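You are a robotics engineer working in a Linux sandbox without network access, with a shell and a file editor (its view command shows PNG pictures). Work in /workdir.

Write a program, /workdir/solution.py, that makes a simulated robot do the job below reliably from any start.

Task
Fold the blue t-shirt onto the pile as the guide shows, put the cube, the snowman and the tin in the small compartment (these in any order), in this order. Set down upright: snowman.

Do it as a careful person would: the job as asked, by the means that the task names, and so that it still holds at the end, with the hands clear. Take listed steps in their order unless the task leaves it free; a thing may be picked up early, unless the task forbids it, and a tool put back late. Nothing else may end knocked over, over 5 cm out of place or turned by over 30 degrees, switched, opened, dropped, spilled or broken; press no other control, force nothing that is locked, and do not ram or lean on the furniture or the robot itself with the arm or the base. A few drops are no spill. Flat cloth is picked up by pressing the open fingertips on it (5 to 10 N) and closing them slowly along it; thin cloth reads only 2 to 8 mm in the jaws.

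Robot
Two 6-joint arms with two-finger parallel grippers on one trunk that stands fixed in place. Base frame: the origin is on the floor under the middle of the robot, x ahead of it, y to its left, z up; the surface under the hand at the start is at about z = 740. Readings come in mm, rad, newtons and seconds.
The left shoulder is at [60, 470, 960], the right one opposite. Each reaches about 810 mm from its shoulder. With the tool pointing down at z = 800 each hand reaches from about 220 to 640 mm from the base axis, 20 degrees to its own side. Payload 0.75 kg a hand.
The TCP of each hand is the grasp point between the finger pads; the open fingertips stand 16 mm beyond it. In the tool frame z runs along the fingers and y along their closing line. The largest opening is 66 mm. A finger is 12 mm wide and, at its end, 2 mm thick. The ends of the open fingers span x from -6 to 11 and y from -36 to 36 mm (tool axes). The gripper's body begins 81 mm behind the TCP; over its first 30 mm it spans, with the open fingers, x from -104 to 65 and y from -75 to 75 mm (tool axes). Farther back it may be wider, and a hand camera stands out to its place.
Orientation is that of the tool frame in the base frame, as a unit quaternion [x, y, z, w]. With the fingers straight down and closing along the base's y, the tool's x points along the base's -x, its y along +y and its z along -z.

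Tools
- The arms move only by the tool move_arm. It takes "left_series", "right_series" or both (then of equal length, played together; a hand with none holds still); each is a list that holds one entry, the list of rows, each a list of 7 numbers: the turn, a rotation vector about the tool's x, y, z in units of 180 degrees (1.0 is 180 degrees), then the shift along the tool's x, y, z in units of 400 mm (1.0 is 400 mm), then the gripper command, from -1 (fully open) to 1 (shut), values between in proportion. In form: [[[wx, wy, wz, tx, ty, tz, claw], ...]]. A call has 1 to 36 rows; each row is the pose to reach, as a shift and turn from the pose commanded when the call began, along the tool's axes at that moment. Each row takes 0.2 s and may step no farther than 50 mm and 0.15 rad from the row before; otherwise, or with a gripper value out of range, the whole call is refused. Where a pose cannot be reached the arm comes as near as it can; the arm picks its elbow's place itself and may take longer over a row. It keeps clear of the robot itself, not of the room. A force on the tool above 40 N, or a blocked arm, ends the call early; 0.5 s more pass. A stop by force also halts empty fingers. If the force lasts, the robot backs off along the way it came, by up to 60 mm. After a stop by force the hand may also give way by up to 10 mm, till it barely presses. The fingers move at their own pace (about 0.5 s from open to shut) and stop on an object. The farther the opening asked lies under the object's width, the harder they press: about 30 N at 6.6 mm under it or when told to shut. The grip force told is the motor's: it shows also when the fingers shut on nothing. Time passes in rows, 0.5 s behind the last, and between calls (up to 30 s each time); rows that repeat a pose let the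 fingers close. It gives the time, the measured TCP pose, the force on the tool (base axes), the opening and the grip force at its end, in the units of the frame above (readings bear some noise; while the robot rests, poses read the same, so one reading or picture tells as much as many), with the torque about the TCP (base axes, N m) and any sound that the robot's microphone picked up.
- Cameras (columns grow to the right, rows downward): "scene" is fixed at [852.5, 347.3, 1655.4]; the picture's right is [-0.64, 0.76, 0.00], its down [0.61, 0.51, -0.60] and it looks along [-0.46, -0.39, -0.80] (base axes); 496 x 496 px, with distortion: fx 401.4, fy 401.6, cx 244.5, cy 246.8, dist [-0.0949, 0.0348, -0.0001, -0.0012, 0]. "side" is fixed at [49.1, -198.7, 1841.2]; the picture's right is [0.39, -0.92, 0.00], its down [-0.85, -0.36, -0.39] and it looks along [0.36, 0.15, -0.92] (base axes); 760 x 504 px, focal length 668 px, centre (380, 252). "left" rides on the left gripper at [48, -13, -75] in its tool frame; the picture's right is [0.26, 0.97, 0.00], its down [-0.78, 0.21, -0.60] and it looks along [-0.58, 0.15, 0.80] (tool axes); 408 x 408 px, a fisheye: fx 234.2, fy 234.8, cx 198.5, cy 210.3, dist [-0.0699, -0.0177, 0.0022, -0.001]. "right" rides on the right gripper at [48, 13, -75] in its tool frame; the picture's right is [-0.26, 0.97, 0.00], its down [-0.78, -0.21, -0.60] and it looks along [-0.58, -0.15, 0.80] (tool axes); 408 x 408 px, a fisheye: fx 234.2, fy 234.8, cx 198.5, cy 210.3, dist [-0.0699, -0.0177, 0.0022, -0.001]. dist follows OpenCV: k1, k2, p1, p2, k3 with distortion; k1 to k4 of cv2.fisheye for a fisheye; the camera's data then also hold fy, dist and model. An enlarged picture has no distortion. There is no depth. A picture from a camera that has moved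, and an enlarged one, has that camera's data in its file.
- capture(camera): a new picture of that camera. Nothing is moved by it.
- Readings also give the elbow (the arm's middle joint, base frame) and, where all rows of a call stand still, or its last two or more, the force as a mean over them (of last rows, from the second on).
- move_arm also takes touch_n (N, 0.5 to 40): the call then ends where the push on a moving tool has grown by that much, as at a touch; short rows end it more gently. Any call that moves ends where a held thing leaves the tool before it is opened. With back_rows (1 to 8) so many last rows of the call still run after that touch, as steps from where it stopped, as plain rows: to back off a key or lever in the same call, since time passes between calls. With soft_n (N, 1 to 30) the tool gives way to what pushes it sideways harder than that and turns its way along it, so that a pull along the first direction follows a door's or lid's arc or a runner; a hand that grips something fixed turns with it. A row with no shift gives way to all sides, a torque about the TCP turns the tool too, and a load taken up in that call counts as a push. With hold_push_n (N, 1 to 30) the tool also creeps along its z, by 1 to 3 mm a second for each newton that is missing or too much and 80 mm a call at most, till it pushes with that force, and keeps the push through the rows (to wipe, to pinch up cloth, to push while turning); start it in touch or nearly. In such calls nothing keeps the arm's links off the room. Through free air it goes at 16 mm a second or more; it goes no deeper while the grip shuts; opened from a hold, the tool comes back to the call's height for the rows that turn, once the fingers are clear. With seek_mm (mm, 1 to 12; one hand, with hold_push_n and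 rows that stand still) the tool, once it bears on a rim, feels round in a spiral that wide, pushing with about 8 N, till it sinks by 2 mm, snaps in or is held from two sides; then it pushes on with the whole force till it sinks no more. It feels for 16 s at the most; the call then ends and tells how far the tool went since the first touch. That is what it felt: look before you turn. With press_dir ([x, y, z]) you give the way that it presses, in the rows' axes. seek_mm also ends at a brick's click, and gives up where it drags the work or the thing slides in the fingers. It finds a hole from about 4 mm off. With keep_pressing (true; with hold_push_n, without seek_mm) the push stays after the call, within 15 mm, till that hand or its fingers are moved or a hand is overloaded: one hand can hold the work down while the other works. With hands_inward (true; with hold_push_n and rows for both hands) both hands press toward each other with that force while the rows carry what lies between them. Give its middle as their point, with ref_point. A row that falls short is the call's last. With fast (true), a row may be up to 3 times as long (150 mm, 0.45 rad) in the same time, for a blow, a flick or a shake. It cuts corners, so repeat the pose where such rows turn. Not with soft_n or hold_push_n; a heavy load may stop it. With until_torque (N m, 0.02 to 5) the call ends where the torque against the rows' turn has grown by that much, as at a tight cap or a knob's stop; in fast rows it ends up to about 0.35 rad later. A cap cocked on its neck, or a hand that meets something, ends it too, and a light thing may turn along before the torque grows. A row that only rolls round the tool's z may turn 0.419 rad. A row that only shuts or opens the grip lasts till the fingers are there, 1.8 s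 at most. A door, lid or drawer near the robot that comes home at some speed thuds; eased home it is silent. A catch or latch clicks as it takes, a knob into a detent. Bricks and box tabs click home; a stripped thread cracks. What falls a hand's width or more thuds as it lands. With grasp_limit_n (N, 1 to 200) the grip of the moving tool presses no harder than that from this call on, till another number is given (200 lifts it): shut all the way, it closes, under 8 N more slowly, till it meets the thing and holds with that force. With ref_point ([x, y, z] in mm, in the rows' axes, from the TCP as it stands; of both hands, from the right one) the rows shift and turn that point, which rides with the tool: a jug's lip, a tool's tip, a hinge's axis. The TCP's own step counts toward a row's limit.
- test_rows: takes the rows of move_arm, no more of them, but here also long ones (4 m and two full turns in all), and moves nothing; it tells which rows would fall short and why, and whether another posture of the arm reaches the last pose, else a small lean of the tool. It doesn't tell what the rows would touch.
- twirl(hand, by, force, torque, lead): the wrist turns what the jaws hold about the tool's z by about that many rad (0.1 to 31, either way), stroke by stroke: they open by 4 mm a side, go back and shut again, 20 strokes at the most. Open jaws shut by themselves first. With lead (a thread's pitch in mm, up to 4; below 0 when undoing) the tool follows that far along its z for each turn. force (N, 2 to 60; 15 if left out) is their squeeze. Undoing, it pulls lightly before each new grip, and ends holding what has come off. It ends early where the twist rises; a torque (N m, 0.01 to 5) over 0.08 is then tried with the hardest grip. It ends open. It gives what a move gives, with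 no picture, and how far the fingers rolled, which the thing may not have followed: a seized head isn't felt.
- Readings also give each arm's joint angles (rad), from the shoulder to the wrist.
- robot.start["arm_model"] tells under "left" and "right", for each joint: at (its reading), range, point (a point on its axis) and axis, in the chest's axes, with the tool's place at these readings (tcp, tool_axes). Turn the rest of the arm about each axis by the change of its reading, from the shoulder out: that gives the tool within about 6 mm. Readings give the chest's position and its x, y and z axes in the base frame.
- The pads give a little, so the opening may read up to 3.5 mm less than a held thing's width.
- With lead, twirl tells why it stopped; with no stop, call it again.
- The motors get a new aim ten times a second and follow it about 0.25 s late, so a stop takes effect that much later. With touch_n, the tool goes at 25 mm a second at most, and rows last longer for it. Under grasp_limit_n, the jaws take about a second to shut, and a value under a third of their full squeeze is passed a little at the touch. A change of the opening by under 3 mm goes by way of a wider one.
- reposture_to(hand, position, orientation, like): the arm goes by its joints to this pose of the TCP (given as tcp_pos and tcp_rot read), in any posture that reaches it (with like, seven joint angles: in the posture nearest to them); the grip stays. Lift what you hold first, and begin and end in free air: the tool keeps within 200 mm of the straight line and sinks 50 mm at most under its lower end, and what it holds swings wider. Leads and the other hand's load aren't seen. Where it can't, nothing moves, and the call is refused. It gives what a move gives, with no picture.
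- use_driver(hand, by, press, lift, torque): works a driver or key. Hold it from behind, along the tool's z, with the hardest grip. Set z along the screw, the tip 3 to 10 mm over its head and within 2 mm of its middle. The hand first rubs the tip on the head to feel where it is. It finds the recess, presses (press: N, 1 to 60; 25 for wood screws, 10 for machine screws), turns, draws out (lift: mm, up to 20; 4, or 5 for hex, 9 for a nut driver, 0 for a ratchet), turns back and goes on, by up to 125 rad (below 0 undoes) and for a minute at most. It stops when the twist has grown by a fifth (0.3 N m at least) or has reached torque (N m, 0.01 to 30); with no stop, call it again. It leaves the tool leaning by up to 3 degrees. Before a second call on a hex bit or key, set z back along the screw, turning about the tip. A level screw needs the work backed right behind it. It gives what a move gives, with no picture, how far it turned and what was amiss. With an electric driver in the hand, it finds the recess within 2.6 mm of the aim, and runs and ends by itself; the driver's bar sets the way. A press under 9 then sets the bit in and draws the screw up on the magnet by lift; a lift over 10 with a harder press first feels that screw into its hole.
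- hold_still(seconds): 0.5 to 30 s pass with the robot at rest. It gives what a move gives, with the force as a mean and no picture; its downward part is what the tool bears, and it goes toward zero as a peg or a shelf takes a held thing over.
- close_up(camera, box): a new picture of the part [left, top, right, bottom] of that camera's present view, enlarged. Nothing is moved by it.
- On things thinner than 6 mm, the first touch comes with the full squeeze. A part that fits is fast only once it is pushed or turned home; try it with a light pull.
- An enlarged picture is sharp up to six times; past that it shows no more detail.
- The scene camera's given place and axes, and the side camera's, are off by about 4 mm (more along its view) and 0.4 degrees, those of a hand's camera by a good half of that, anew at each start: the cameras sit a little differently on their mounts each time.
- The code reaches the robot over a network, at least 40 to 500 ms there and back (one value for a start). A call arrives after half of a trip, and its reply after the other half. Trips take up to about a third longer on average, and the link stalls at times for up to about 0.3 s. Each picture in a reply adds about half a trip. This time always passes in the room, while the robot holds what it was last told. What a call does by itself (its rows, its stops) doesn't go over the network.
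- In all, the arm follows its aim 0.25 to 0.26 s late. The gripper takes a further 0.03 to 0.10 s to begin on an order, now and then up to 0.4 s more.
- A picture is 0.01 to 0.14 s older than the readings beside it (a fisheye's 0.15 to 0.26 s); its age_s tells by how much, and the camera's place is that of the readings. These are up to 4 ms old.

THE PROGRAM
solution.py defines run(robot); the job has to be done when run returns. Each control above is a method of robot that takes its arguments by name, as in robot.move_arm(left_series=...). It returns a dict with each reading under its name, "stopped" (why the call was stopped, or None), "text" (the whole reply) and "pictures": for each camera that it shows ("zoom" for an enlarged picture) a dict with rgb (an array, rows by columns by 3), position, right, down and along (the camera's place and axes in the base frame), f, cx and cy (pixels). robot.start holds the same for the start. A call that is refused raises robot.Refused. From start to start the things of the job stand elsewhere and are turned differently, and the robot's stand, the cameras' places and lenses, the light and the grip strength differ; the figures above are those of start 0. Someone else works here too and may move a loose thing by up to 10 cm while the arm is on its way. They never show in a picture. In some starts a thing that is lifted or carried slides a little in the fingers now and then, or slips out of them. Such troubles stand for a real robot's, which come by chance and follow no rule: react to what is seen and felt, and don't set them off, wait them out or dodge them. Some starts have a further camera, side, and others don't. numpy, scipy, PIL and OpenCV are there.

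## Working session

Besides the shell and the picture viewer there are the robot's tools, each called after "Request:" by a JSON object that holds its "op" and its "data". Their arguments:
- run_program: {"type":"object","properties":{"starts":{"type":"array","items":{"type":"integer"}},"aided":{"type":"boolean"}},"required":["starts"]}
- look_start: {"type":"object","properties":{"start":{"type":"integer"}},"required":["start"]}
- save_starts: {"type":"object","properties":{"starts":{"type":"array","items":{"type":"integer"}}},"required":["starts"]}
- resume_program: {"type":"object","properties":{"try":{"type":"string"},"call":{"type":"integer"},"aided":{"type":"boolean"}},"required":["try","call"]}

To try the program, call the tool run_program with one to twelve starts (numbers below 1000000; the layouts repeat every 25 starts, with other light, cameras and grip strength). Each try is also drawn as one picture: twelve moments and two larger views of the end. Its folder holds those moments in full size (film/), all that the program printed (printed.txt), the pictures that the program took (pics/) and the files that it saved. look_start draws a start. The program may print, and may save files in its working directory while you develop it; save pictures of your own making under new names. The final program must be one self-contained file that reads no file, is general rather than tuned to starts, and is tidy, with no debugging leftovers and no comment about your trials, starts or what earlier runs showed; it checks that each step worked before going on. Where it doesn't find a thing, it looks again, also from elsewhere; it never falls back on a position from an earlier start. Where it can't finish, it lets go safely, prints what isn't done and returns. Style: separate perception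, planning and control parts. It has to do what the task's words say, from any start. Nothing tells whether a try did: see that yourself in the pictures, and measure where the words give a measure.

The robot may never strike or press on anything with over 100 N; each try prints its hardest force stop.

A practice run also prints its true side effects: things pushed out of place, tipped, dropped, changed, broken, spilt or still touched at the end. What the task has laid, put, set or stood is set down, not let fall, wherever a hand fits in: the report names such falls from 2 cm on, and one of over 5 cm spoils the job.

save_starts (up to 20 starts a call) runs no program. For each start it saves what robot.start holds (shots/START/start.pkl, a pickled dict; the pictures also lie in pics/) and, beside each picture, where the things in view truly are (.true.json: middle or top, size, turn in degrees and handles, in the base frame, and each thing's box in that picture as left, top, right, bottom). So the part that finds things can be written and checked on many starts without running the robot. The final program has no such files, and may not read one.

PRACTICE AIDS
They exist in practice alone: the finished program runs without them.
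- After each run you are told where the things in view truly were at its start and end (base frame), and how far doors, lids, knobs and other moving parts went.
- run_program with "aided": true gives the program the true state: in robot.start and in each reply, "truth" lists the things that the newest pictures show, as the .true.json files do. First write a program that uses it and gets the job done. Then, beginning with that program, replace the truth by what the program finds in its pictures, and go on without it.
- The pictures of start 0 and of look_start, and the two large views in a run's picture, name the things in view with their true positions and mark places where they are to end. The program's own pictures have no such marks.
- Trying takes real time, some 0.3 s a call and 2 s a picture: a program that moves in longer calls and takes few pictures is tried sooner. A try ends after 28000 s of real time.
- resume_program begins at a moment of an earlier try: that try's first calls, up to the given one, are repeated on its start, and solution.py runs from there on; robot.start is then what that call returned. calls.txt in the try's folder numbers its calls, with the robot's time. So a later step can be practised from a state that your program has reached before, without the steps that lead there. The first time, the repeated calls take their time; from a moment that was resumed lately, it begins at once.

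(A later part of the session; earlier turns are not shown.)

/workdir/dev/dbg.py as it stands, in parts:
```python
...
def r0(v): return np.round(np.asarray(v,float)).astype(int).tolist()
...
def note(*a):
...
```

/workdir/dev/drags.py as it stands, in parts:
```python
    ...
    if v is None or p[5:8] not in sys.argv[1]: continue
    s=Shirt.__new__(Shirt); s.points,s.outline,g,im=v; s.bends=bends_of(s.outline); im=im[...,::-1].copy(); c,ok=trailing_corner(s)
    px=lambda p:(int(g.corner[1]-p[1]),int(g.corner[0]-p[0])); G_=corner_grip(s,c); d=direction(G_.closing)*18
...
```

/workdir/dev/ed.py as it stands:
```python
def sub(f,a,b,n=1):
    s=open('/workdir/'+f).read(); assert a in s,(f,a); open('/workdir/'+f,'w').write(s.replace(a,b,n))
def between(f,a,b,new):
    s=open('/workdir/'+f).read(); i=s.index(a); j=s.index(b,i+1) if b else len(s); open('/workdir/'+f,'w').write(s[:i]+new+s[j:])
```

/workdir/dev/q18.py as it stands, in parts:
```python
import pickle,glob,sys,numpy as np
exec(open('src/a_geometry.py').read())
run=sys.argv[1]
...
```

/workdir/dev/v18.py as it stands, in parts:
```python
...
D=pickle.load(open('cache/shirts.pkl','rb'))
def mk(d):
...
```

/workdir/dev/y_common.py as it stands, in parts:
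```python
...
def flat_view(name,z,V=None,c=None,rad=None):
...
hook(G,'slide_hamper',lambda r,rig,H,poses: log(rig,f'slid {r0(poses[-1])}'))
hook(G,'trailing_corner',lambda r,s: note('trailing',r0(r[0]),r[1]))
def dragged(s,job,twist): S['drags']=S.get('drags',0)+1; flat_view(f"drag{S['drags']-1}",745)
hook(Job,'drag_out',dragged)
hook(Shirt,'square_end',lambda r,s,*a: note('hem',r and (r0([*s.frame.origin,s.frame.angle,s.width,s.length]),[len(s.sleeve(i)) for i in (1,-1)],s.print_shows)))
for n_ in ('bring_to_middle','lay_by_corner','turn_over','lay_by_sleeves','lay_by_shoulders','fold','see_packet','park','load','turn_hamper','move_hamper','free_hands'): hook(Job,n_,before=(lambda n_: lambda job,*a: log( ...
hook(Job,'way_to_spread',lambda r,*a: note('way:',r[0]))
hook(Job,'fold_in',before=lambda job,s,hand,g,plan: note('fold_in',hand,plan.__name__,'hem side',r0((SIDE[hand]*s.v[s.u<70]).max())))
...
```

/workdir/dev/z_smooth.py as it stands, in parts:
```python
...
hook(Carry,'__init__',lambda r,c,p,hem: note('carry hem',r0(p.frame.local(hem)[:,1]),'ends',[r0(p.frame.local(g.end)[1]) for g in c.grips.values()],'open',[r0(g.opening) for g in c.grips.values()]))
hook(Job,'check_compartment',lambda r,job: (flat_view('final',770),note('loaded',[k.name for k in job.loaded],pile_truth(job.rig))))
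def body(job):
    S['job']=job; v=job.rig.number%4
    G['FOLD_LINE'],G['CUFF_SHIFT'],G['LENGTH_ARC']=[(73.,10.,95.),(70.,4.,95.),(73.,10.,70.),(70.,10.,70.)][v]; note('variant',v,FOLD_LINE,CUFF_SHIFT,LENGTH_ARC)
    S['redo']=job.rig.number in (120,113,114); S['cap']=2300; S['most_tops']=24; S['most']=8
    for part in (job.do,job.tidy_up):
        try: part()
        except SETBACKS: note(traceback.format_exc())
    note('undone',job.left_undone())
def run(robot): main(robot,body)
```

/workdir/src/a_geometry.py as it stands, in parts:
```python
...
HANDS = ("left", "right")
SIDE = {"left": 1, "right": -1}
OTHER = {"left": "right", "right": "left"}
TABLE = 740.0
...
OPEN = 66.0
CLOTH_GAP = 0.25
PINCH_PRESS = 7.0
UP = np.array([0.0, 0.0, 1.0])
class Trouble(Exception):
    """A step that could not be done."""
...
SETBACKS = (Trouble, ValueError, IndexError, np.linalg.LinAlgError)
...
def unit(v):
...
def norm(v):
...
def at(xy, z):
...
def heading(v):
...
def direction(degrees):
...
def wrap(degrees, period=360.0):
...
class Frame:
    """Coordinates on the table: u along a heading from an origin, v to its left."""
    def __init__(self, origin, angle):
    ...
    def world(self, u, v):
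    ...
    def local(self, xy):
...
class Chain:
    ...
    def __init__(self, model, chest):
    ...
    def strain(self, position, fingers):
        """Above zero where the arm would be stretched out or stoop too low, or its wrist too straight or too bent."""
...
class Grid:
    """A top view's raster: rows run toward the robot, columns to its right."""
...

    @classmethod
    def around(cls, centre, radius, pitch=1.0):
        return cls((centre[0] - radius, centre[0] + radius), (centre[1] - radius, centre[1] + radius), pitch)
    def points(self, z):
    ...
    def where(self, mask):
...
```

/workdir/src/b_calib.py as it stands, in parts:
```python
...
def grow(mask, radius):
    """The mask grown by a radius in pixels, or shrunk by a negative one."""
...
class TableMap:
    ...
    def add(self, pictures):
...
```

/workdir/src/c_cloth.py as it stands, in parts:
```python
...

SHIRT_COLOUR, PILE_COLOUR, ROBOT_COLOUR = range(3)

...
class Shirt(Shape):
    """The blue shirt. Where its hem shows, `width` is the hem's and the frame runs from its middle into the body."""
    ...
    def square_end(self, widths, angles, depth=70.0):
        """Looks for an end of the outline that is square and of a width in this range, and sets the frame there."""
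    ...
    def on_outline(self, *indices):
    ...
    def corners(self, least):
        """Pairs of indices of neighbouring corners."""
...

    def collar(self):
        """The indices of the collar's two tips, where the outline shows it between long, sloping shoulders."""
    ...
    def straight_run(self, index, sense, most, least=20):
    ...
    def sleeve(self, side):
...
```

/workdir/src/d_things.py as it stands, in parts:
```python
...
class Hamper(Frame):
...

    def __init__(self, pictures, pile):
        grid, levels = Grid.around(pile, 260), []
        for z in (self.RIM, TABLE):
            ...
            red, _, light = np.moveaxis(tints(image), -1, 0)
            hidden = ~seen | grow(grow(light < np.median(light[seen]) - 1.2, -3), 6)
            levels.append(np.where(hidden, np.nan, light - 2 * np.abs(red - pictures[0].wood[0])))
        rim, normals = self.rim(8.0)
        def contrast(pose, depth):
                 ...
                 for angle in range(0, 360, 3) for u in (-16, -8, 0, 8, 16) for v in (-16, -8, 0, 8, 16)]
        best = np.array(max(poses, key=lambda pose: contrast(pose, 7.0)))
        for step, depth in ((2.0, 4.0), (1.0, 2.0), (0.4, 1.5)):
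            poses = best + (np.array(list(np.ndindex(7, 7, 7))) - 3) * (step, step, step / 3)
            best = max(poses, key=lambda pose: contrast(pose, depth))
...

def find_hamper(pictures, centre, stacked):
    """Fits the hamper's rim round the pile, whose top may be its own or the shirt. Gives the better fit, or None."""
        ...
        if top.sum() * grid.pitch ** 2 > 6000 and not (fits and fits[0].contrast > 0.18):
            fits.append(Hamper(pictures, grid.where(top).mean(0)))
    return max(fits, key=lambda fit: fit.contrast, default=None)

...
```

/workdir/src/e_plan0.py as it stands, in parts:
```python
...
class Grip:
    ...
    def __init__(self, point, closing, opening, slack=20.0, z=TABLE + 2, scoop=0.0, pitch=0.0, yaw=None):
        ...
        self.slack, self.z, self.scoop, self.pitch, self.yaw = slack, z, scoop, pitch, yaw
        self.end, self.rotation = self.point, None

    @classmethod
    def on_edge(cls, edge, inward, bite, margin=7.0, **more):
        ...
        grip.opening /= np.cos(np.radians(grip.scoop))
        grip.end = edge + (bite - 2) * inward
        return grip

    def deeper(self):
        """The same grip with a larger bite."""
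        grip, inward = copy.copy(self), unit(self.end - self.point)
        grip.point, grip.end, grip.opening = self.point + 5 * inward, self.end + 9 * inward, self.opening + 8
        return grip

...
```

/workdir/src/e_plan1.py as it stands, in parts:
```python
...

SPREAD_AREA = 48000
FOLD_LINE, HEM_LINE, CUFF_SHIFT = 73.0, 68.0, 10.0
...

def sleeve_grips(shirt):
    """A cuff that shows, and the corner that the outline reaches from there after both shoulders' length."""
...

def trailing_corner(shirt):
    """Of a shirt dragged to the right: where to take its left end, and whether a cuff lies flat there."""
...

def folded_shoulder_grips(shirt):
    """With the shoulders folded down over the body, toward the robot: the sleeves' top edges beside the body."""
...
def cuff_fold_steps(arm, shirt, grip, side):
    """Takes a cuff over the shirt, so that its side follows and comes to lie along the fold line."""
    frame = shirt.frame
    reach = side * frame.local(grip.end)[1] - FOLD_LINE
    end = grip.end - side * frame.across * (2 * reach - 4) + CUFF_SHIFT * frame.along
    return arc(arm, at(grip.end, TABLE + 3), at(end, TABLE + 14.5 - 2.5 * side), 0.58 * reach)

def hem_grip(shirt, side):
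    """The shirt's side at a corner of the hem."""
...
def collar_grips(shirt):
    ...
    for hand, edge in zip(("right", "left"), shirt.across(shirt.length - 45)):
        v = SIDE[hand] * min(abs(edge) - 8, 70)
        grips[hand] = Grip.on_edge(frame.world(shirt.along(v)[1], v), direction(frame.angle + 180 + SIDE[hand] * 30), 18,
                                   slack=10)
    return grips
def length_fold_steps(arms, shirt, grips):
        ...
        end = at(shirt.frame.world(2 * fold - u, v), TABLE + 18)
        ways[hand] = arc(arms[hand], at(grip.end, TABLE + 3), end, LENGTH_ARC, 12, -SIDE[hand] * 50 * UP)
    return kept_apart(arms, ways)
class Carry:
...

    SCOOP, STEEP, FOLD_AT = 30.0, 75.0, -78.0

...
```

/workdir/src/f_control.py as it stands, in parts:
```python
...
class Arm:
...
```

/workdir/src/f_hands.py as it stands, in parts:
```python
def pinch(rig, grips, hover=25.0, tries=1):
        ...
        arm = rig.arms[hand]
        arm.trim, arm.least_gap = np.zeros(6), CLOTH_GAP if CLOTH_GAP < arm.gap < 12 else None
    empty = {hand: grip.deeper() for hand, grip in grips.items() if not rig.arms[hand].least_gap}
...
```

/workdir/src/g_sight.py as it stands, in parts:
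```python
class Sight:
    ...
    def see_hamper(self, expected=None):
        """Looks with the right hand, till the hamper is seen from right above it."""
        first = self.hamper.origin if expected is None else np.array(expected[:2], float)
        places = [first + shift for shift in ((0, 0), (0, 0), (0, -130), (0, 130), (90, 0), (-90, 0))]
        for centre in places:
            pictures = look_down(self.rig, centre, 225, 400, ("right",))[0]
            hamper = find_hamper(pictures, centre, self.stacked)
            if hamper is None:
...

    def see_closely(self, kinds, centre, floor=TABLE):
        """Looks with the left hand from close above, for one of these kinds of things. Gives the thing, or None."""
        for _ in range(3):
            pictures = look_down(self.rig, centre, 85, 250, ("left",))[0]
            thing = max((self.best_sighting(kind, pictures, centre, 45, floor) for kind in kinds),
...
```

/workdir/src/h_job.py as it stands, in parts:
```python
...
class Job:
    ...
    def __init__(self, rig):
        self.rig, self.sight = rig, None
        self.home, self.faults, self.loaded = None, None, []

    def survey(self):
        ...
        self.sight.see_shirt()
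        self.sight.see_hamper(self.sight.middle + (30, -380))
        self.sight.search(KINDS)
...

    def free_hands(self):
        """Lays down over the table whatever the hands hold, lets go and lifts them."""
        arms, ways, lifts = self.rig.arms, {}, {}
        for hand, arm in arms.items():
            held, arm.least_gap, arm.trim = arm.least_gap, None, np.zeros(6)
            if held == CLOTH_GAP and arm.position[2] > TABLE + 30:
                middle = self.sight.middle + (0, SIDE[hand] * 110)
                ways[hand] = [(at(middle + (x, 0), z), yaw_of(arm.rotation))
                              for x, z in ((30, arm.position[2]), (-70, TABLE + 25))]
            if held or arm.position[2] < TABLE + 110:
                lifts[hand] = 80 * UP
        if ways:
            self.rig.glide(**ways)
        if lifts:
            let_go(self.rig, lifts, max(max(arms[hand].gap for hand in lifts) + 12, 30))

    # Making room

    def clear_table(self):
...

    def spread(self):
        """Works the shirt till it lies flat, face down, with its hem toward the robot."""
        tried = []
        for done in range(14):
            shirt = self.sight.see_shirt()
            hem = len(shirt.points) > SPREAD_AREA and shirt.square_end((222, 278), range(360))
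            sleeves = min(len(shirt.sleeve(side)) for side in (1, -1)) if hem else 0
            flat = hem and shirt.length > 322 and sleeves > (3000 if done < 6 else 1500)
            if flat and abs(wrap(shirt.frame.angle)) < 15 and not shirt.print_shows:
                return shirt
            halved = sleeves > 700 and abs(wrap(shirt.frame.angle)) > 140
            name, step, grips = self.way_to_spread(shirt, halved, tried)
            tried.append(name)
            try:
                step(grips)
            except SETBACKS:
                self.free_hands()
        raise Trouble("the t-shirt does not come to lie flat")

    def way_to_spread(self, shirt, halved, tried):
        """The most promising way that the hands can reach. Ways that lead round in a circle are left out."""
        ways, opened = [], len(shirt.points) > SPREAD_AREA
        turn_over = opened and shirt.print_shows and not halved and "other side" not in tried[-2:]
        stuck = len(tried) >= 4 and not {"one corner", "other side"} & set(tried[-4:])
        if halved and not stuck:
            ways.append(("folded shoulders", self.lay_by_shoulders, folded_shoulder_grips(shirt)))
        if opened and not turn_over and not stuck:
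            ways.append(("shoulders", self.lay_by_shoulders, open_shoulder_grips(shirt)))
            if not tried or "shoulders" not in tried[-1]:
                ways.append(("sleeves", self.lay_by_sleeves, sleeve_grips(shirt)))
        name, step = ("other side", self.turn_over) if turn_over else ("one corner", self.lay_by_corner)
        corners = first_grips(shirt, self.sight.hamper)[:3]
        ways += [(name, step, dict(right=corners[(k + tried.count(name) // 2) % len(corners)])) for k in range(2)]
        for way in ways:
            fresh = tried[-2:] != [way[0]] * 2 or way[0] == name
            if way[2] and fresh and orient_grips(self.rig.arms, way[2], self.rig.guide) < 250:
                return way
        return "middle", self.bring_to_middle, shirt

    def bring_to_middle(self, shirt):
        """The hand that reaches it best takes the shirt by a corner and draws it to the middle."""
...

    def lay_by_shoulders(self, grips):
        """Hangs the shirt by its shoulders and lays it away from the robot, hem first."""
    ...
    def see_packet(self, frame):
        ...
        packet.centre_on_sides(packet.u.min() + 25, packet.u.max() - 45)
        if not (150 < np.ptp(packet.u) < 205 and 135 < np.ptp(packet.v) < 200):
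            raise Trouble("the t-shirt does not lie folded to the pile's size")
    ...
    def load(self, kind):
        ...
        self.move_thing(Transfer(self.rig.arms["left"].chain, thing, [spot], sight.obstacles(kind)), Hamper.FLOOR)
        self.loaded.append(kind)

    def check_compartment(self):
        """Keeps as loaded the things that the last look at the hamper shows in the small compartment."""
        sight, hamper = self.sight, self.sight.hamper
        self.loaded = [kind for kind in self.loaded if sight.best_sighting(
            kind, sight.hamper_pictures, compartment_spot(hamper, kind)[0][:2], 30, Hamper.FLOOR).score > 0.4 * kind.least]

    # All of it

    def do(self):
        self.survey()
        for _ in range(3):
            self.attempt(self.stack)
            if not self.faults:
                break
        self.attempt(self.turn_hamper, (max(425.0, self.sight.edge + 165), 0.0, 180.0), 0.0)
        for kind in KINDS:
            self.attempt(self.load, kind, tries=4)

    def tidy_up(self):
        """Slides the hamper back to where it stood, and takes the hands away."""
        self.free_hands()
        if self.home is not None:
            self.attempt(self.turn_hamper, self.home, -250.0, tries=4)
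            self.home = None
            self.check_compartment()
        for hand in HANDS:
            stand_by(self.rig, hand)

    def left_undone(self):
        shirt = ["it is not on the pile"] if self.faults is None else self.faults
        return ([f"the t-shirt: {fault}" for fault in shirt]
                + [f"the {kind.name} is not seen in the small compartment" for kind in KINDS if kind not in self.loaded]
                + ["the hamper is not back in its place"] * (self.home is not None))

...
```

```bash
cd /workdir; grep -l "snowman does not stand" runs/0*/log.txt; cat > /tmp/e.py <<'EOF'
exec(open('/workdir/dev/ed.py').read())
J='src/h_job.py'; S='src/g_sight.py'; C='src/f_control.py'; H='src/f_hands.py'; P='src/e_plan1.py'; D='src/d_things.py'
sub('src/a_geometry.py','CLOTH_GAP = 0.25','CLOTH_GAP, FIRM_CLOTH_GAP = 0.25, 0.7')
sub(H,'CLOTH_GAP if CLOTH_GAP < arm.gap < 12','CLOTH_GAP if FIRM_CLOTH_GAP < arm.gap < 12')
sub('src/e_plan0.py','''        self.end, self.rotation = self.point, None
''','''        self.end, self.inward, self.rotation = self.point, np.zeros(2), None
''')
sub('src/e_plan0.py','''        grip.end = edge + (bite - 2) * inward
''','''        grip.end, grip.inward = edge + (bite - 2) * inward, inward
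''')
sub('src/e_plan0.py','''        grip, inward = copy.copy(self), unit(self.end - self.point)
        grip.point, grip.end, grip.opening = self.point + 5 * inward, self.end + 9 * inward, self.opening + 8
''','''        grip, sweeps = copy.copy(self), norm(self.end - self.point) > 0
        grip.point, grip.end = self.point + (5 if sweeps else 9) * self.inward, self.end + 9 * self.inward
        grip.opening = min(self.opening + 8, OPEN)
''')
between(P,'SPREAD_AREA = 48000','def sleeve_grips','''HEAP_AREA, SPREAD_AREA = 29000, 48000
FOLD_LINE, HEM_LINE, CUFF_AT = 73.0, 68.0, np.array([234.0, 176.0])


def corner_grip(shirt, corner, depth=13.0, opening=36.0, slack=45.0, pitch=0.0):
    """Closes across a corner of the cloth."""
    inward = shirt.inward(corner)
    grip = Grip(corner + depth * inward, heading(inward) + 90, opening, slack, pitch=pitch)
    grip.inward = inward
    return grip


def hanging_grip(shirt, corner):
    return corner_grip(shirt, corner, 17.0, 46.0, slack=30.0, pitch=22.0)


def tip_grips(shirt, hand, hamper):
    """Where a hand may take the shirt to hang it, the best first: what sticks out, rather on its own side."""
    middle, bias = shirt.points.mean(0), SIDE[hand] * (0.25 if len(shirt.points) < HEAP_AREA else 0.8)
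    tips = sorted((tip for tip, _ in shirt.tips()), key=lambda tip: -bias * (tip - middle)[1] - norm(tip - middle))
    return [hanging_grip(shirt, tip) for tip in [tip for tip in tips if hamper.distance(tip) > 25] or tips]


def cuff_grips(shirt, halved, hamper):
    """The cuffs that show, each with the hand that has to hold it for the shirt to come to lie face down."""
    grips = []
    for lower, upper in shirt.cuffs() if len(shirt.points) > HEAP_AREA else []:
        corner = shirt.on_outline(lower)[0]
        right = corner[1] < shirt.points[:, 1].mean() if halved else (upper > lower) != shirt.print_shows
        if hamper.distance(corner) > 25 and shirt.sticks_out(lower, upper):
            grips.append(("right" if right else "left", hanging_grip(shirt, corner)))
    return sorted(grips, key=lambda choice: choice[0] != "right")


''')
between(P,'def trailing_corner','def folded_shoulder_grips','''def trailing_corner(shirt, side):
    """Of a shirt dragged away from one side: where to take the end that trails, and whether a cuff lies flat there."""
    last = shirt.outline[(side * shirt.outline[:, 1]).argmax()]
    for index in sorted((a for a, _ in shirt.corners(38)), key=lambda a: -shirt.outline[a, 0]):
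        run, end = shirt.straight_run(index, side, 95)
        before, corner, after = shirt.on_outline(index - 40 * side, index, index + 47 * side)
        square = 70 < side * wrap(heading(after - corner) - heading(corner - before)) < 100
        if side * (last - corner)[1] < 15 and square and 47 < run < 92:
            return shirt.on_outline(index + side * (run if end > 0 else min(run - 20, 45)))[0], True
    return last, False


''')
between(P,'    frame = shirt.frame\n    reach = side * frame.local','def hem_grip','''    seen = shirt.frame.local(grip.end) * (1, side)
    u, v = seen + np.clip(CUFF_AT - seen, -9, 9)
    end = shirt.frame.world(u + 10, side * (2 * FOLD_LINE + 4 - v))
    return arc(arm, at(grip.end, TABLE + 3), at(end, TABLE + 14.5 - 2.5 * side), 0.58 * (v - FOLD_LINE))


''')
sub(P,'''    """Takes a cuff over the shirt, so that its side follows and comes to lie along the fold line."""''','''    """Takes a cuff over the shirt, so that its side follows and comes to lie along the fold line.

    A sleeve straightens as it is drawn, so the cuff is mirrored from nearer to where it lies on a taut shirt.
    """''')
sub(P,'''direction(frame.angle + 180 + SIDE[hand] * 30), 18,
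                                   slack=10)''','''inward, 21, slack=10)''')
sub(P,'''        v = SIDE[hand] * min(abs(edge) - 8, 70)
''','''        v, inward = SIDE[hand] * min(abs(edge) - 8, 70), direction(frame.angle + 180 + SIDE[hand] * 30)
''')
sub(P,'end, LENGTH_ARC, 12,','end, 85, 12,')
sub(P,'30.0, 75.0, -78.0','30.0, 75.0, -83.0')
sub('src/c_cloth.py','''    def collar(self):''','''    def sticks_out(self, *indices):
        """Whether these points of the outline end a part that is no wider than a sleeve."""
        middle = self.on_outline(*indices).mean(0)
        return (np.linalg.norm(self.points - middle, axis=1) < 70).sum() < STICKS

    def collar(self):''')
sub('src/c_cloth.py','SHIRT_COLOUR, PILE','STICKS=5900\nSHIRT_COLOUR, PILE')
# hamper fit
sub(D,'    def __init__(self, pictures, pile):\n','    def __init__(self, pictures, pile, table_edge, expected_angle):\n')
sub(D,'''            hidden = ~seen | grow(grow(light < np.median(light[seen]) - 1.2, -3), 6)
''','''            seen &= grid.points(z)[..., 0] > table_edge + 6
            hidden = ~seen | grow(grow(light < np.median(light[seen]) - 1.2, -3), 6)
''')
sub(D,'''        best = np.array(max(poses, key=lambda pose: contrast(pose, 7.0)))
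''','''        best = np.array(max(poses, key=lambda pose: contrast(pose, 7.0)
                            - 0.04 * (expected_angle is not None and abs(wrap(pose[2] - expected_angle)) > 90)))
''')
sub(D,'def find_hamper(pictures, centre, stacked):','def find_hamper(pictures, centre, stacked, *known):')
sub(D,'grid.where(top).mean(0)))\n    return max','grid.where(top).mean(0), *known))\n    return max')
sub(S,'''        first = self.hamper.origin if expected is None else np.array(expected[:2], float)
        places = [first + shift''','''        *first, angle = expected or (*self.hamper.origin, self.hamper.angle)
        places = [np.add(first, shift)''')
sub(S,'find_hamper(pictures, centre, self.stacked)','find_hamper(pictures, centre, self.stacked, self.edge, angle)')
sub(S,'"""Looks with the right hand, till the hamper is seen from right above it."""','"""Looks with the right hand, from the expected x, y and heading on, till it is right above the hamper."""')
sub(J,'self.sight.see_hamper(self.sight.middle + (30, -380))','self.sight.see_hamper((self.sight.middle[0] + 30, -380.0, None))')
sub(S,'''    def see_closely(self, kinds, centre, floor=TABLE):
        """Looks with the left hand from close above, for one of these kinds of things. Gives the thing, or None."""
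        for _ in range(3):
            pictures = look_down(self.rig, centre, 85, 250, ("left",))[0]''','''    def see_closely(self, kinds, centre, floor=TABLE, hand="left"):
        """Looks from close above for one of these kinds of things. Gives the thing, or None."""
        for _ in range(3):
            pictures = look_down(self.rig, centre, 85, 250, (hand,))[0]''')
sub(D,'''    @classmethod
    def rim(cls, pitch):''','''    def in_compartment(self, point):
        return self.distance(point) < -10 and self.local(point)[0] > self.DIVIDER + 10

    @classmethod
    def rim(cls, pitch):''')
# job
between(J,'    def free_hands','    # Making room','''    def free_hands(self):
        """Draws cloth that the hands hold out on the table, lets go of everything and lifts the hands."""
        arms, ways, lifts = self.rig.arms, {}, {}
        holding = [hand for hand, arm in arms.items() if arm.least_gap == CLOTH_GAP and arm.position[2] > TABLE + 30]
        for hand, arm in arms.items():
            if hand in holding:
                places = ((30, 110), (-70, 110)) if len(holding) > 1 else ((0, -60), (-20, 150))
                ways[hand] = [(at(self.sight.middle + (x, SIDE[hand] * y), z), yaw_of(arm.rotation))
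                              for (x, y), z in zip(places, (arm.position[2], TABLE + 25))]
            if arm.least_gap or arm.opening < 1 or arm.position[2] < TABLE + 110:
                lifts[hand] = (20 if arm.position[2] > TABLE + 200 and hand not in holding else 80) * UP
            arm.least_gap, arm.trim = None, np.zeros(6)
        if ways:
            self.rig.glide(**ways)
        if lifts:
            let_go(self.rig, lifts, max(max(arms[hand].gap for hand in lifts) + 12, 30))

''')
between(J,'    def spread(self):','    def lay_by_shoulders','''    def spread(self):
        """Works the shirt till it lies flat, face down, with its hem toward the robot."""
        tried = []
        while True:
            shirt = self.sight.see_shirt()
            hem = len(shirt.points) > SPREAD_AREA and shirt.square_end((222, 278), range(360))
            sleeves = min(len(shirt.sleeve(side)) for side in (1, -1)) if hem else 0
            flat = hem and shirt.length > 322 and sleeves > (3000 if len(tried) < 8 else 1500)
            if flat and abs(wrap(shirt.frame.angle)) < 15 and not shirt.print_shows:
                return shirt
            if self.rounds_left <= 0:
                raise Trouble("the t-shirt does not come to lie flat")
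            self.rounds_left -= 1
            halved = sleeves > 700 and abs(wrap(shirt.frame.angle)) > 140
            name, step, grips = self.way_to_spread(shirt, halved, tried)
            tried.append(name)
            try:
                step(grips)
            except SETBACKS:
                self.free_hands()

    def way_to_spread(self, shirt, halved, tried):
        """The most promising way that the hands can reach. Ways that lead round in a circle are left out."""
        ways, hamper = [], self.sight.hamper
        if len(tried) < 4 or {"cuff", "far cuff", "corner"} & set(tried[-4:]):
            if halved:
                ways.append(("folded shoulders", self.lay_by_shoulders, folded_shoulder_grips(shirt)))
            if len(shirt.points) > SPREAD_AREA and not shirt.print_shows:
                ways.append(("shoulders", self.lay_by_shoulders, open_shoulder_grips(shirt)))
                if not tried or "shoulders" not in tried[-1]:
                    ways.append(("sleeves", self.lay_by_sleeves, sleeve_grips(shirt)))
        cuffs = cuff_grips(shirt, halved, hamper)
        ways += [("cuff", self.lay_by_corner, {hand: grip}) for hand, grip in cuffs]
        ways += [("far cuff", self.hand_over, {OTHER[hand]: grip}) for hand, grip in cuffs]
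        ways = [way for way in ways if way[2] and tried[-2:] != [way[0]] * 2]
        hand = OTHER[self.leader]
        tips = tip_grips(shirt, hand, hamper)[:3]
        tips = tips[::-1] if self.missed_corners % 4 > 1 else tips
        for way in ways + [("corner", self.lay_by_corner, {hand: grip}) for grip in tips]:
            if orient_grips(self.rig.arms, way[2], self.rig.guide) < 250:
                return way
        choices = [{hand: grip} for hand in HANDS for grip in tip_grips(shirt, hand, hamper)]
        return "far corner", self.hand_over, min(choices, key=lambda c: orient_grips(self.rig.arms, c, self.rig.guide))

    def take_corner(self, grips):
        """One hand takes a corner of the shirt while the other stands by. Gives that hand."""
        hand, = grips
        stand_by(self.rig, OTHER[hand])
        self.missed_corners += 1
        pinch(self.rig, grips, 45, 2)
        self.missed_corners = 0
        return hand

    def drag(self, hand, way):
        """Lifts a corner and takes it through places and yaws, given as for the right hand, with x from `near` on."""
        arm, mirror = self.rig.arms[hand], -SIDE[hand]
        way = [((self.sight.near + x, mirror * y, z), mirror * yaw) for x, y, z, yaw in way]
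        self.rig.glide(**{hand: [(arm.position + 90 * UP, yaw_of(arm.rotation))] + way})

    def hand_over(self, grips):
        """One hand drags a corner across the table and lays it down, and the other goes on with that corner."""
        hand = self.take_corner(grips)
        self.drag(hand, [(150, -170, 1130, 40), (130, -190, 1020, 40), (90, -20, 860, 55), (80, 100, 752, 60)])
        place = self.rig.arms[hand].position[:2] - (0, SIDE[hand] * 25)
        let_go(self.rig, {hand: 80 * UP})
        shirt = self.sight.see_shirt()
        corner = min((tip for tip, _ in shirt.tips()), key=lambda tip: norm(tip - place))
        self.lay_by_corner({OTHER[hand]: hanging_grip(shirt, corner)})

    def drag_out(self, hand, twist):
        """A hand hangs the shirt and drags it to its own side, so that the other sleeve trails. Gives that end."""
        stand_by(self.rig, OTHER[hand])
        way = [(150, 0, 1050, 50), (130, 130, 1190, 60), (130, 170, 1080, 60), (150, 50, 1030, 55), (150, -230, 950, 35)]
        self.drag(hand, np.add(way, (0, 0, 0, twist)))
        centre = np.array([self.sight.near + 150, -SIDE[hand] * 40])
        return Shirt(Grid.around(centre, 170), look_down(self.rig, centre, 170, 330, (OTHER[hand],)))

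    def lay_by_corner(self, grips):
        """One hand drags the shirt out by a corner, and the other takes the end that trails."""
        hand = self.leader = self.take_corner(grips)
        for twist in (0, -50):
            shirt = self.drag_out(hand, twist)
            corner, is_cuff = trailing_corner(shirt, -SIDE[hand])
            if is_cuff:
                break
        self.lay_by_sleeves({OTHER[hand]: corner_grip(shirt, corner)}, twist)

    def lay_by_sleeves(self, grips, twist=0.0):
        """Hangs the shirt by both sleeves and lays it toward the robot. The shoulders come to lie over the body."""
        rig, near = self.rig, self.sight.near
        pinch(rig, grips, tries=2)
        span, ways = min(norm(rig.arms["left"].position - rig.arms["right"].position) + 30, 290), {}
        for hand, arm in rig.arms.items():
            rise, yaw = (60, 60) if hand in grips else (40, 60 + twist)
            ways[hand] = [(arm.position + rise * UP, yaw_of(arm.rotation)),
                          ((near + 270, SIDE[hand] * span / 2, 1040), -SIDE[hand] * yaw)]
        rig.glide(lean=15, **ways)
        span = stretch(rig, 430)
        rig.glide(lean=15, **abreast(rig, [(near + 320, 0, 990), (near + 180, 0, 830), (near + 50, 0, 756)], span))
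        let_go(rig, {hand: np.array([0, SIDE[hand] * 15, 60]) for hand in HANDS}, 35)

''')
sub(J,'''        self.home, self.faults, self.loaded = None, None, []''','''        self.home, self.faults, self.loaded = None, None, []
        self.rounds_left, self.leader, self.missed_corners = 40, "left", 0''')
sub(J,'135 < np.ptp(packet.v) < 200','135 < np.ptp(packet.v) < 195')
between(J,'        self.loaded.append(kind)','    def tidy_up','''        self.loaded.append(kind)

    def check_compartment(self, hand):
        """Keeps as loaded the things that this hand's camera sees standing in the small compartment."""
        sight = self.sight
        for kind in list(self.loaded):
            thing = sight.see_closely([kind], compartment_spot(sight.hamper, kind)[0][:2], Hamper.FLOOR, hand)
            if not (thing and sight.hamper.in_compartment(thing.xy)):
                self.loaded.remove(kind)

    def fill(self):
        self.attempt(self.turn_hamper, (max(425.0, self.sight.edge + 165), 0.0, 180.0), 0.0, tries=4)
        for _ in range(2):
            for kind in KINDS:
                if kind not in self.loaded:
                    self.attempt(self.load, kind, tries=4)
            self.check_compartment("left")

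    # All of it

    def do(self):
        self.attempt(self.survey, tries=2)
        for tries_left in range(5, -1, -1):
            try:
                self.stack()
            except SETBACKS:
                self.free_hands()
                if not tries_left or self.rounds_left <= 0:
                    raise
                continue
            if not self.faults or tries_left < 2 or self.rounds_left < 12:
                break
        self.fill()

''')
sub(J,'            self.check_compartment()\n','            self.check_compartment("right")\n')
sub(J,'''            self.check_compartment("left")
''','''            self.check_compartment("left")
            if len(self.loaded) == len(KINDS):
                return
''')
# dev
Y='dev/y_common.py'
sub(Y,"lambda r,s: note('trailing'","lambda r,s,side: note('trailing'")
sub(Y,'def dragged(s,job,twist)','def dragged(s,job,hand,twist)')
sub(Y,"'bring_to_middle','lay_by_corner','turn_over',","'hand_over','lay_by_corner',")
sub(Y,"note('way:',r[0])","note('way:',r[0],*[h[0] for h in r[2]])")
sub('dev/z_smooth.py',"lambda r,job: (flat_view('final',770),","lambda r,job,hand: (flat_view('final',770,[job.sight.hamper_pictures],job.sight.hamper.origin,210),")
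sub('dev/drags.py','trailing_corner(s)','trailing_corner(s,1)')
EOF
python3 /tmp/e.py; cat > dev/v24.py <<'EOF'
exec(open('dev/v18.py').read().split("if __name__")[0]); import collections
res=collections.defaultdict(list)
for key,d in D.items():
    if not d['truth'] or len(d['points'])<29000: continue
    s=mk(d); own=np.array(d['truth']['own_corners'])[2:,:2]
    for c in s.cuffs():
        p=s.on_outline(*c); real=np.linalg.norm(own[:,None]-p,axis=-1).min()<28
        res[real].append(int((np.linalg.norm(s.points-p.mean(0),axis=1)<70).sum()))
for k,v in res.items(): print(k,len(v),np.percentile(v,[0,10,25,50,75,90,97,100]))
print(sorted(len(d['points']) for k,d in D.items() if k[2]=='top0' and k[0]>'016'))
EOF
python3 dev/v24.py
```

```text
runs/016_start110/log.txt
runs/016_start112/log.txt
runs/017_start107/log.txt
True 437 [2432.   3845.6  4668.   5490.   5738.   5850.6  6016.56 6749.  ]
False 48 [4063.   5260.3  5477.5  5655.   6472.75 6845.9  6893.   6913.  ]
[24568, 24631, 24658, 24663, 24694, 24781, 24822, 25093, 25214, 25387, 25492, 25511, 25550, 25652, 25723, 25774, 25808, 25826, 25932, 26038, 26042, 26046, 26144, 26171, 26173, 26183, 26269, 26305, 26324, 26343, 26446, 26508, 27008, 27071, 27445, 27929]
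```

```bash
cd /workdir; cat > /tmp/e.py <<'EOF'
exec(open('/workdir/dev/ed.py').read())
sub('src/c_cloth.py','STICKS=5900\n',''); sub('src/c_cloth.py','< STICKS','< 6100'); sub('src/e_plan1.py','29000, 48000','31000, 48000')
between('dev/z_smooth.py','def body(job):','    for part in','''def body(job):
    S['job']=job; n=job.rig.number; S['cap']=3300; S['most_tops']=40; S['most']=12
    if n in (102,105,108,110):
        plain=Job.way_to_spread
        def way(job,shirt,halved,tried):
            if S.get('scrambled'): return plain(job,shirt,halved,tried)
            S['scrambled']=1; note('way: scramble'); return 'far cuff',job.hand_over,dict(right=tip_grips(shirt,'right',job.sight.hamper)[0])
        Job.way_to_spread=way
    else: S['redo']=True
''')
EOF
python3 /tmp/e.py; ./build.sh dev/y_common.py dev/z_smooth.py; cat > dev/dry21.py <<'EOF'
exec(open('dev/v18.py').read().split("if __name__")[0]); import collections
st=pickle.load(open('cache/start101.pkl','rb')); rig=type('R',(),{})(); rig.arms={h:Arm(h,st) for h in HANDS}
rig.guide=Guide.__new__(Guide); Frame.__init__(rig.guide,(720,-100),0)
H=Hamper.__new__(Hamper); Frame.__init__(H,(470,-420),0)
job=Job(rig); job.sight=type('S',(),dict(hamper=H,near=280.,middle=np.array([450.,0])))
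for key,d in D.items():
    if key[0]!='020' or key[1] not in ('109','113','120','119','114','106'): continue
    s=mk(d); hem=len(s.points)>SPREAD_AREA and s.square_end((222,278),range(0,360,2)); sl=min(len(s.sleeve(i)) for i in (1,-1)) if hem else 0
    n,f,g=job.way_to_spread(s,sl>700 and abs(wrap(s.frame.angle))>140,[]); print(key[1:],n,{h[0]:r0(x.point) for h,x in g.items()},end=' | ')
# reach of the drags
for hand in HANDS:
  for near in (270,325):
    m=-SIDE[hand]; a=rig.arms[hand]
    for x,y,z,yaw in [(150,-170,1130,40),(130,-190,1020,40),(90,-20,860,55),(80,100,752,60),(150,0,1050,50),(130,130,1190,60),(130,170,1080,60),(150,-230,950,35)]:
        p=np.array([near+x,m*y,z]); R=tilted(a.chain,p,m*yaw); print(r0(lean_of(R)),r0(a.chain.strain(p,R[:,2])),end='; ')
    print()
EOF
python3 dev/dry21.py | sed 's/, /,/g'
```

```text
2555 solution.py
('106','top0') corner {'r': [578,-130]} | ('106','top1') corner {'r': [579,-131]} | ('106','top2') cuff {'r': [321,-155]} | ('106','top3') folded shoulders {'r': [360,-130],'l': [367,156]} | ('106','top4') shoulders {'r': [556,-168],'l': [569,118]} | ('106','top5') cuff {'r': [593,10]} | ('106','top6') cuff {'r': [594,12]} | ('106','top7') corner {'r': [286,-79]} | ('106','top8') corner {'r': [286,-80]} | ('106','top9') corner {'r': [287,-80]} | ('109','top0') corner {'r': [548,-194]} | ('109','top1') corner {'r': [548,-196]} | ('109','top2') corner {'r': [406,9]} | ('109','top3') corner {'r': [433,-247]} | ('109','top4') corner {'r': [468,-224]} | ('109','top5') corner {'r': [407,-214]} | ('109','top6') corner {'r': [480,-164]} | ('109','top7') corner {'r': [500,-165]} | ('113','top0') corner {'r': [409,-164]} | ('113','top1') corner {'r': [409,-163]} | ('113','top2') cuff {'l': [382,4]} | ('113','top3') shoulders {'r':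 [327,-187],'l': [496,18]} | ('113','top4') far cuff {'l': [480,171]} | ('113','top5') folded shoulders {'r': [319,-156],'l': [345,120]} | ('113','top6') shoulders {'r': [554,-116],'l': [541,111]} | ('114','top0') corner {'r': [471,-188]} | ('114','top1') corner {'r': [472,-187]} | ('114','top2') corner {'r': [497,-206]} | ('114','top3') shoulders {'r': [400,-174],'l': [565,52]} | ('114','top4') shoulders {'r': [570,-147],'l': [578,122]} | ('114','top5') cuff {'r': [499,-162]} | ('114','top6') sleeves {'l': [307,83],'r': [614,-49]} | ('114','top7') corner {'r': [583,-72]} | ('114','top8') corner {'r': [556,-65]} | ('114','top9') corner {'r': [556,-65]} | ('114','top10') cuff {'r': [393,-129]} | ('119','top0') corner {'r': [346,-83]} | ('119','top1') corner {'r': [347,-84]} | ('119','top2') folded shoulders {'r': [393,-142],'l': [390,141]} | ('119','top3') shoulders {'r': [556,-128],'l': [563,111]} | ('119','top4') cuff {'r': [484,-154]} | ('119','top5') corner {'r': [274,-43]} | ('119','top6') corner {'r': [398,-44]} | ('119','top7') corner {'r': [399,-45]} | ('119','top8') corner {'r': [338,-71]} | ('119','top9') far cuff {'r': [439,-132]} | ('120','top0') corner {'r': [428,-153]} | ('120','top1') corner {'r': [428,-154]} | ('120','top2') cuff {'l': [399,-11]} | ('120','top3') shoulders {'r': [337,-195],'l': [523,27]} | ('120','top4') far cuff {'l': [520,162]} | ('120','top5') corner {'r': [335,-151]} | ('120','top6') corner {'r': [396,-161]} | 8 0; 0 -23; 0 -30; 16 0; 24 -1; 68 -1; 60 0; 0 -37; 
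18 0; 0 -17; 1 -2; 24 0; 32 0; 76 -1; 70 0; 0 -32; 
8 0; 0 -23; 0 -30; 16 -1; 24 -1; 68 -2; 60 0; 0 -37; 
18 -1; 0 -17; 0 0; 24 0; 32 0; 76 -1; 70 0; 0 -32; 
```

```bash
cd /workdir && ls && wc -l src/*.py dev/z_smooth.py && cat dev/z_smooth.py && ls runs | tail -20
```

```text
__pycache__
build.sh
cache
dev
pics
runs
shots
solution.py
src
start0
tmp
   282 src/a_geometry.py
   156 src/b_calib.py
   200 src/c_cloth.py
   240 src/d_things.py
   238 src/e_plan0.py
   330 src/e_plan1.py
   245 src/f_control.py
   146 src/f_hands.py
    69 src/g_setup.py
   115 src/g_sight.py
   393 src/h_job.py
    35 dev/z_smooth.py
  2449 total
def low_view(rig,hand,name,c,z):
    arm=rig.arms[hand]; toward=bearing(arm.chain,c); stand_by(rig,'left' if hand=='right' else 'right')
    eye=at(np.array(c[:2])-210*direction(toward),z+150); rot=eased(arm.chain,eye,tool(toward,30)); p=eye-rot@(48,0,-91); rot=eased(arm.chain,p,rot)
    if arm.chain.strain(p,rot[:,2])>0: return
    rig.travel(**{hand:Step(p,rot,OPEN)}); rig.wait(); ring=np.array([at(c[:2]+115*direction(a),z) for a in range(0,360,20)])
    save(name,bright(hand_views(rig,hand,ring)[0].rgb))
def pile_truth(rig):
    T=rig.robot.things; t=T['blue baby t-shirt']; teal=T['folded teal baby t-shirt']; F=Frame(teal['centre'],teal['yaw']+90)
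    return f"top {t['top_z']} corners {r0(F.local(np.array(t['corners'])))} neck {r0(F.local(t['neck']))}"
def judged(r,B,P):
    rig=S['job'].rig; k=S['piles']=S.get('piles',-1)+1; flat_view(f'pile{k}',795,None,P.origin,130)
    note(f'pile{k} look',S['k'],'over',r0(B.overhangs(P)),'angle',r0(wrap(B.frame.angle-P.angle)),'fill',round(len(B.points)/B.length/B.width,2),r,pile_truth(rig))
    if S.get('redo') and k==0: r.append('forced')
hook(Folded,'faults',judged)
def before_pat(job):
    job.sight.see_hamper(); flat_view(f"laid{S.get('piles',-1)+1}",795,None,job.sight.pile.origin,130); B=job.sight.stacked_shirt()
    note('pilelaid look',S['k'],B and r0(B.overhangs(job.sight.pile)),pile_truth(job.rig))
hook(Job,'pat',before=before_pat)
hook(Job,'take_back',before=lambda job: log(job.rig,'take_back'))
hook(Carry,'__init__',lambda r,c,p,hem: note('carry hem',r0(p.frame.local(hem)[:,1]),'ends',[r0(p.frame.local(g.end)[1]) for g in c.grips.values()],'open',[r0(g.opening) for g in c.grips.values()]))
hook(Job,'check_compartment',lambda r,job,hand: (flat_view('final',770,[job.sight.hamper_pictures],job.sight.hamper.origin,210),note('loaded',[k.name for k in job.loaded],pile_truth(job.rig))))
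def body(job):
    S['job']=job; n=job.rig.number; S['cap']=3300; S['most_tops']=40; S['most']=12
    if n in (102,105,108,110):
        plain=Job.way_to_spread
        def way(job,shirt,halved,tried):
            if S.get('scrambled'): return plain(job,shirt,halved,tried)
            S['scrambled']=1; note('way: scramble'); return 'far cuff',job.hand_over,dict(right=tip_grips(shirt,'right',job.sight.hamper)[0])
        Job.way_to_spread=way
    else: S['redo']=True
    for part in (job.do,job.tidy_up):
        try: part()
        except SETBACKS: note(traceback.format_exc())
    note('undone',job.left_undone())
def run(robot): main(robot,body)
019_start104
019_start105
019_start107
019_start108
019_start111
019_start112
019_start116
019_start123
020_start104
020_start106
020_start109
020_start113
020_start114
020_start115
020_start117
020_start119
020_start120
020_start121
020_start122
020_start124
```

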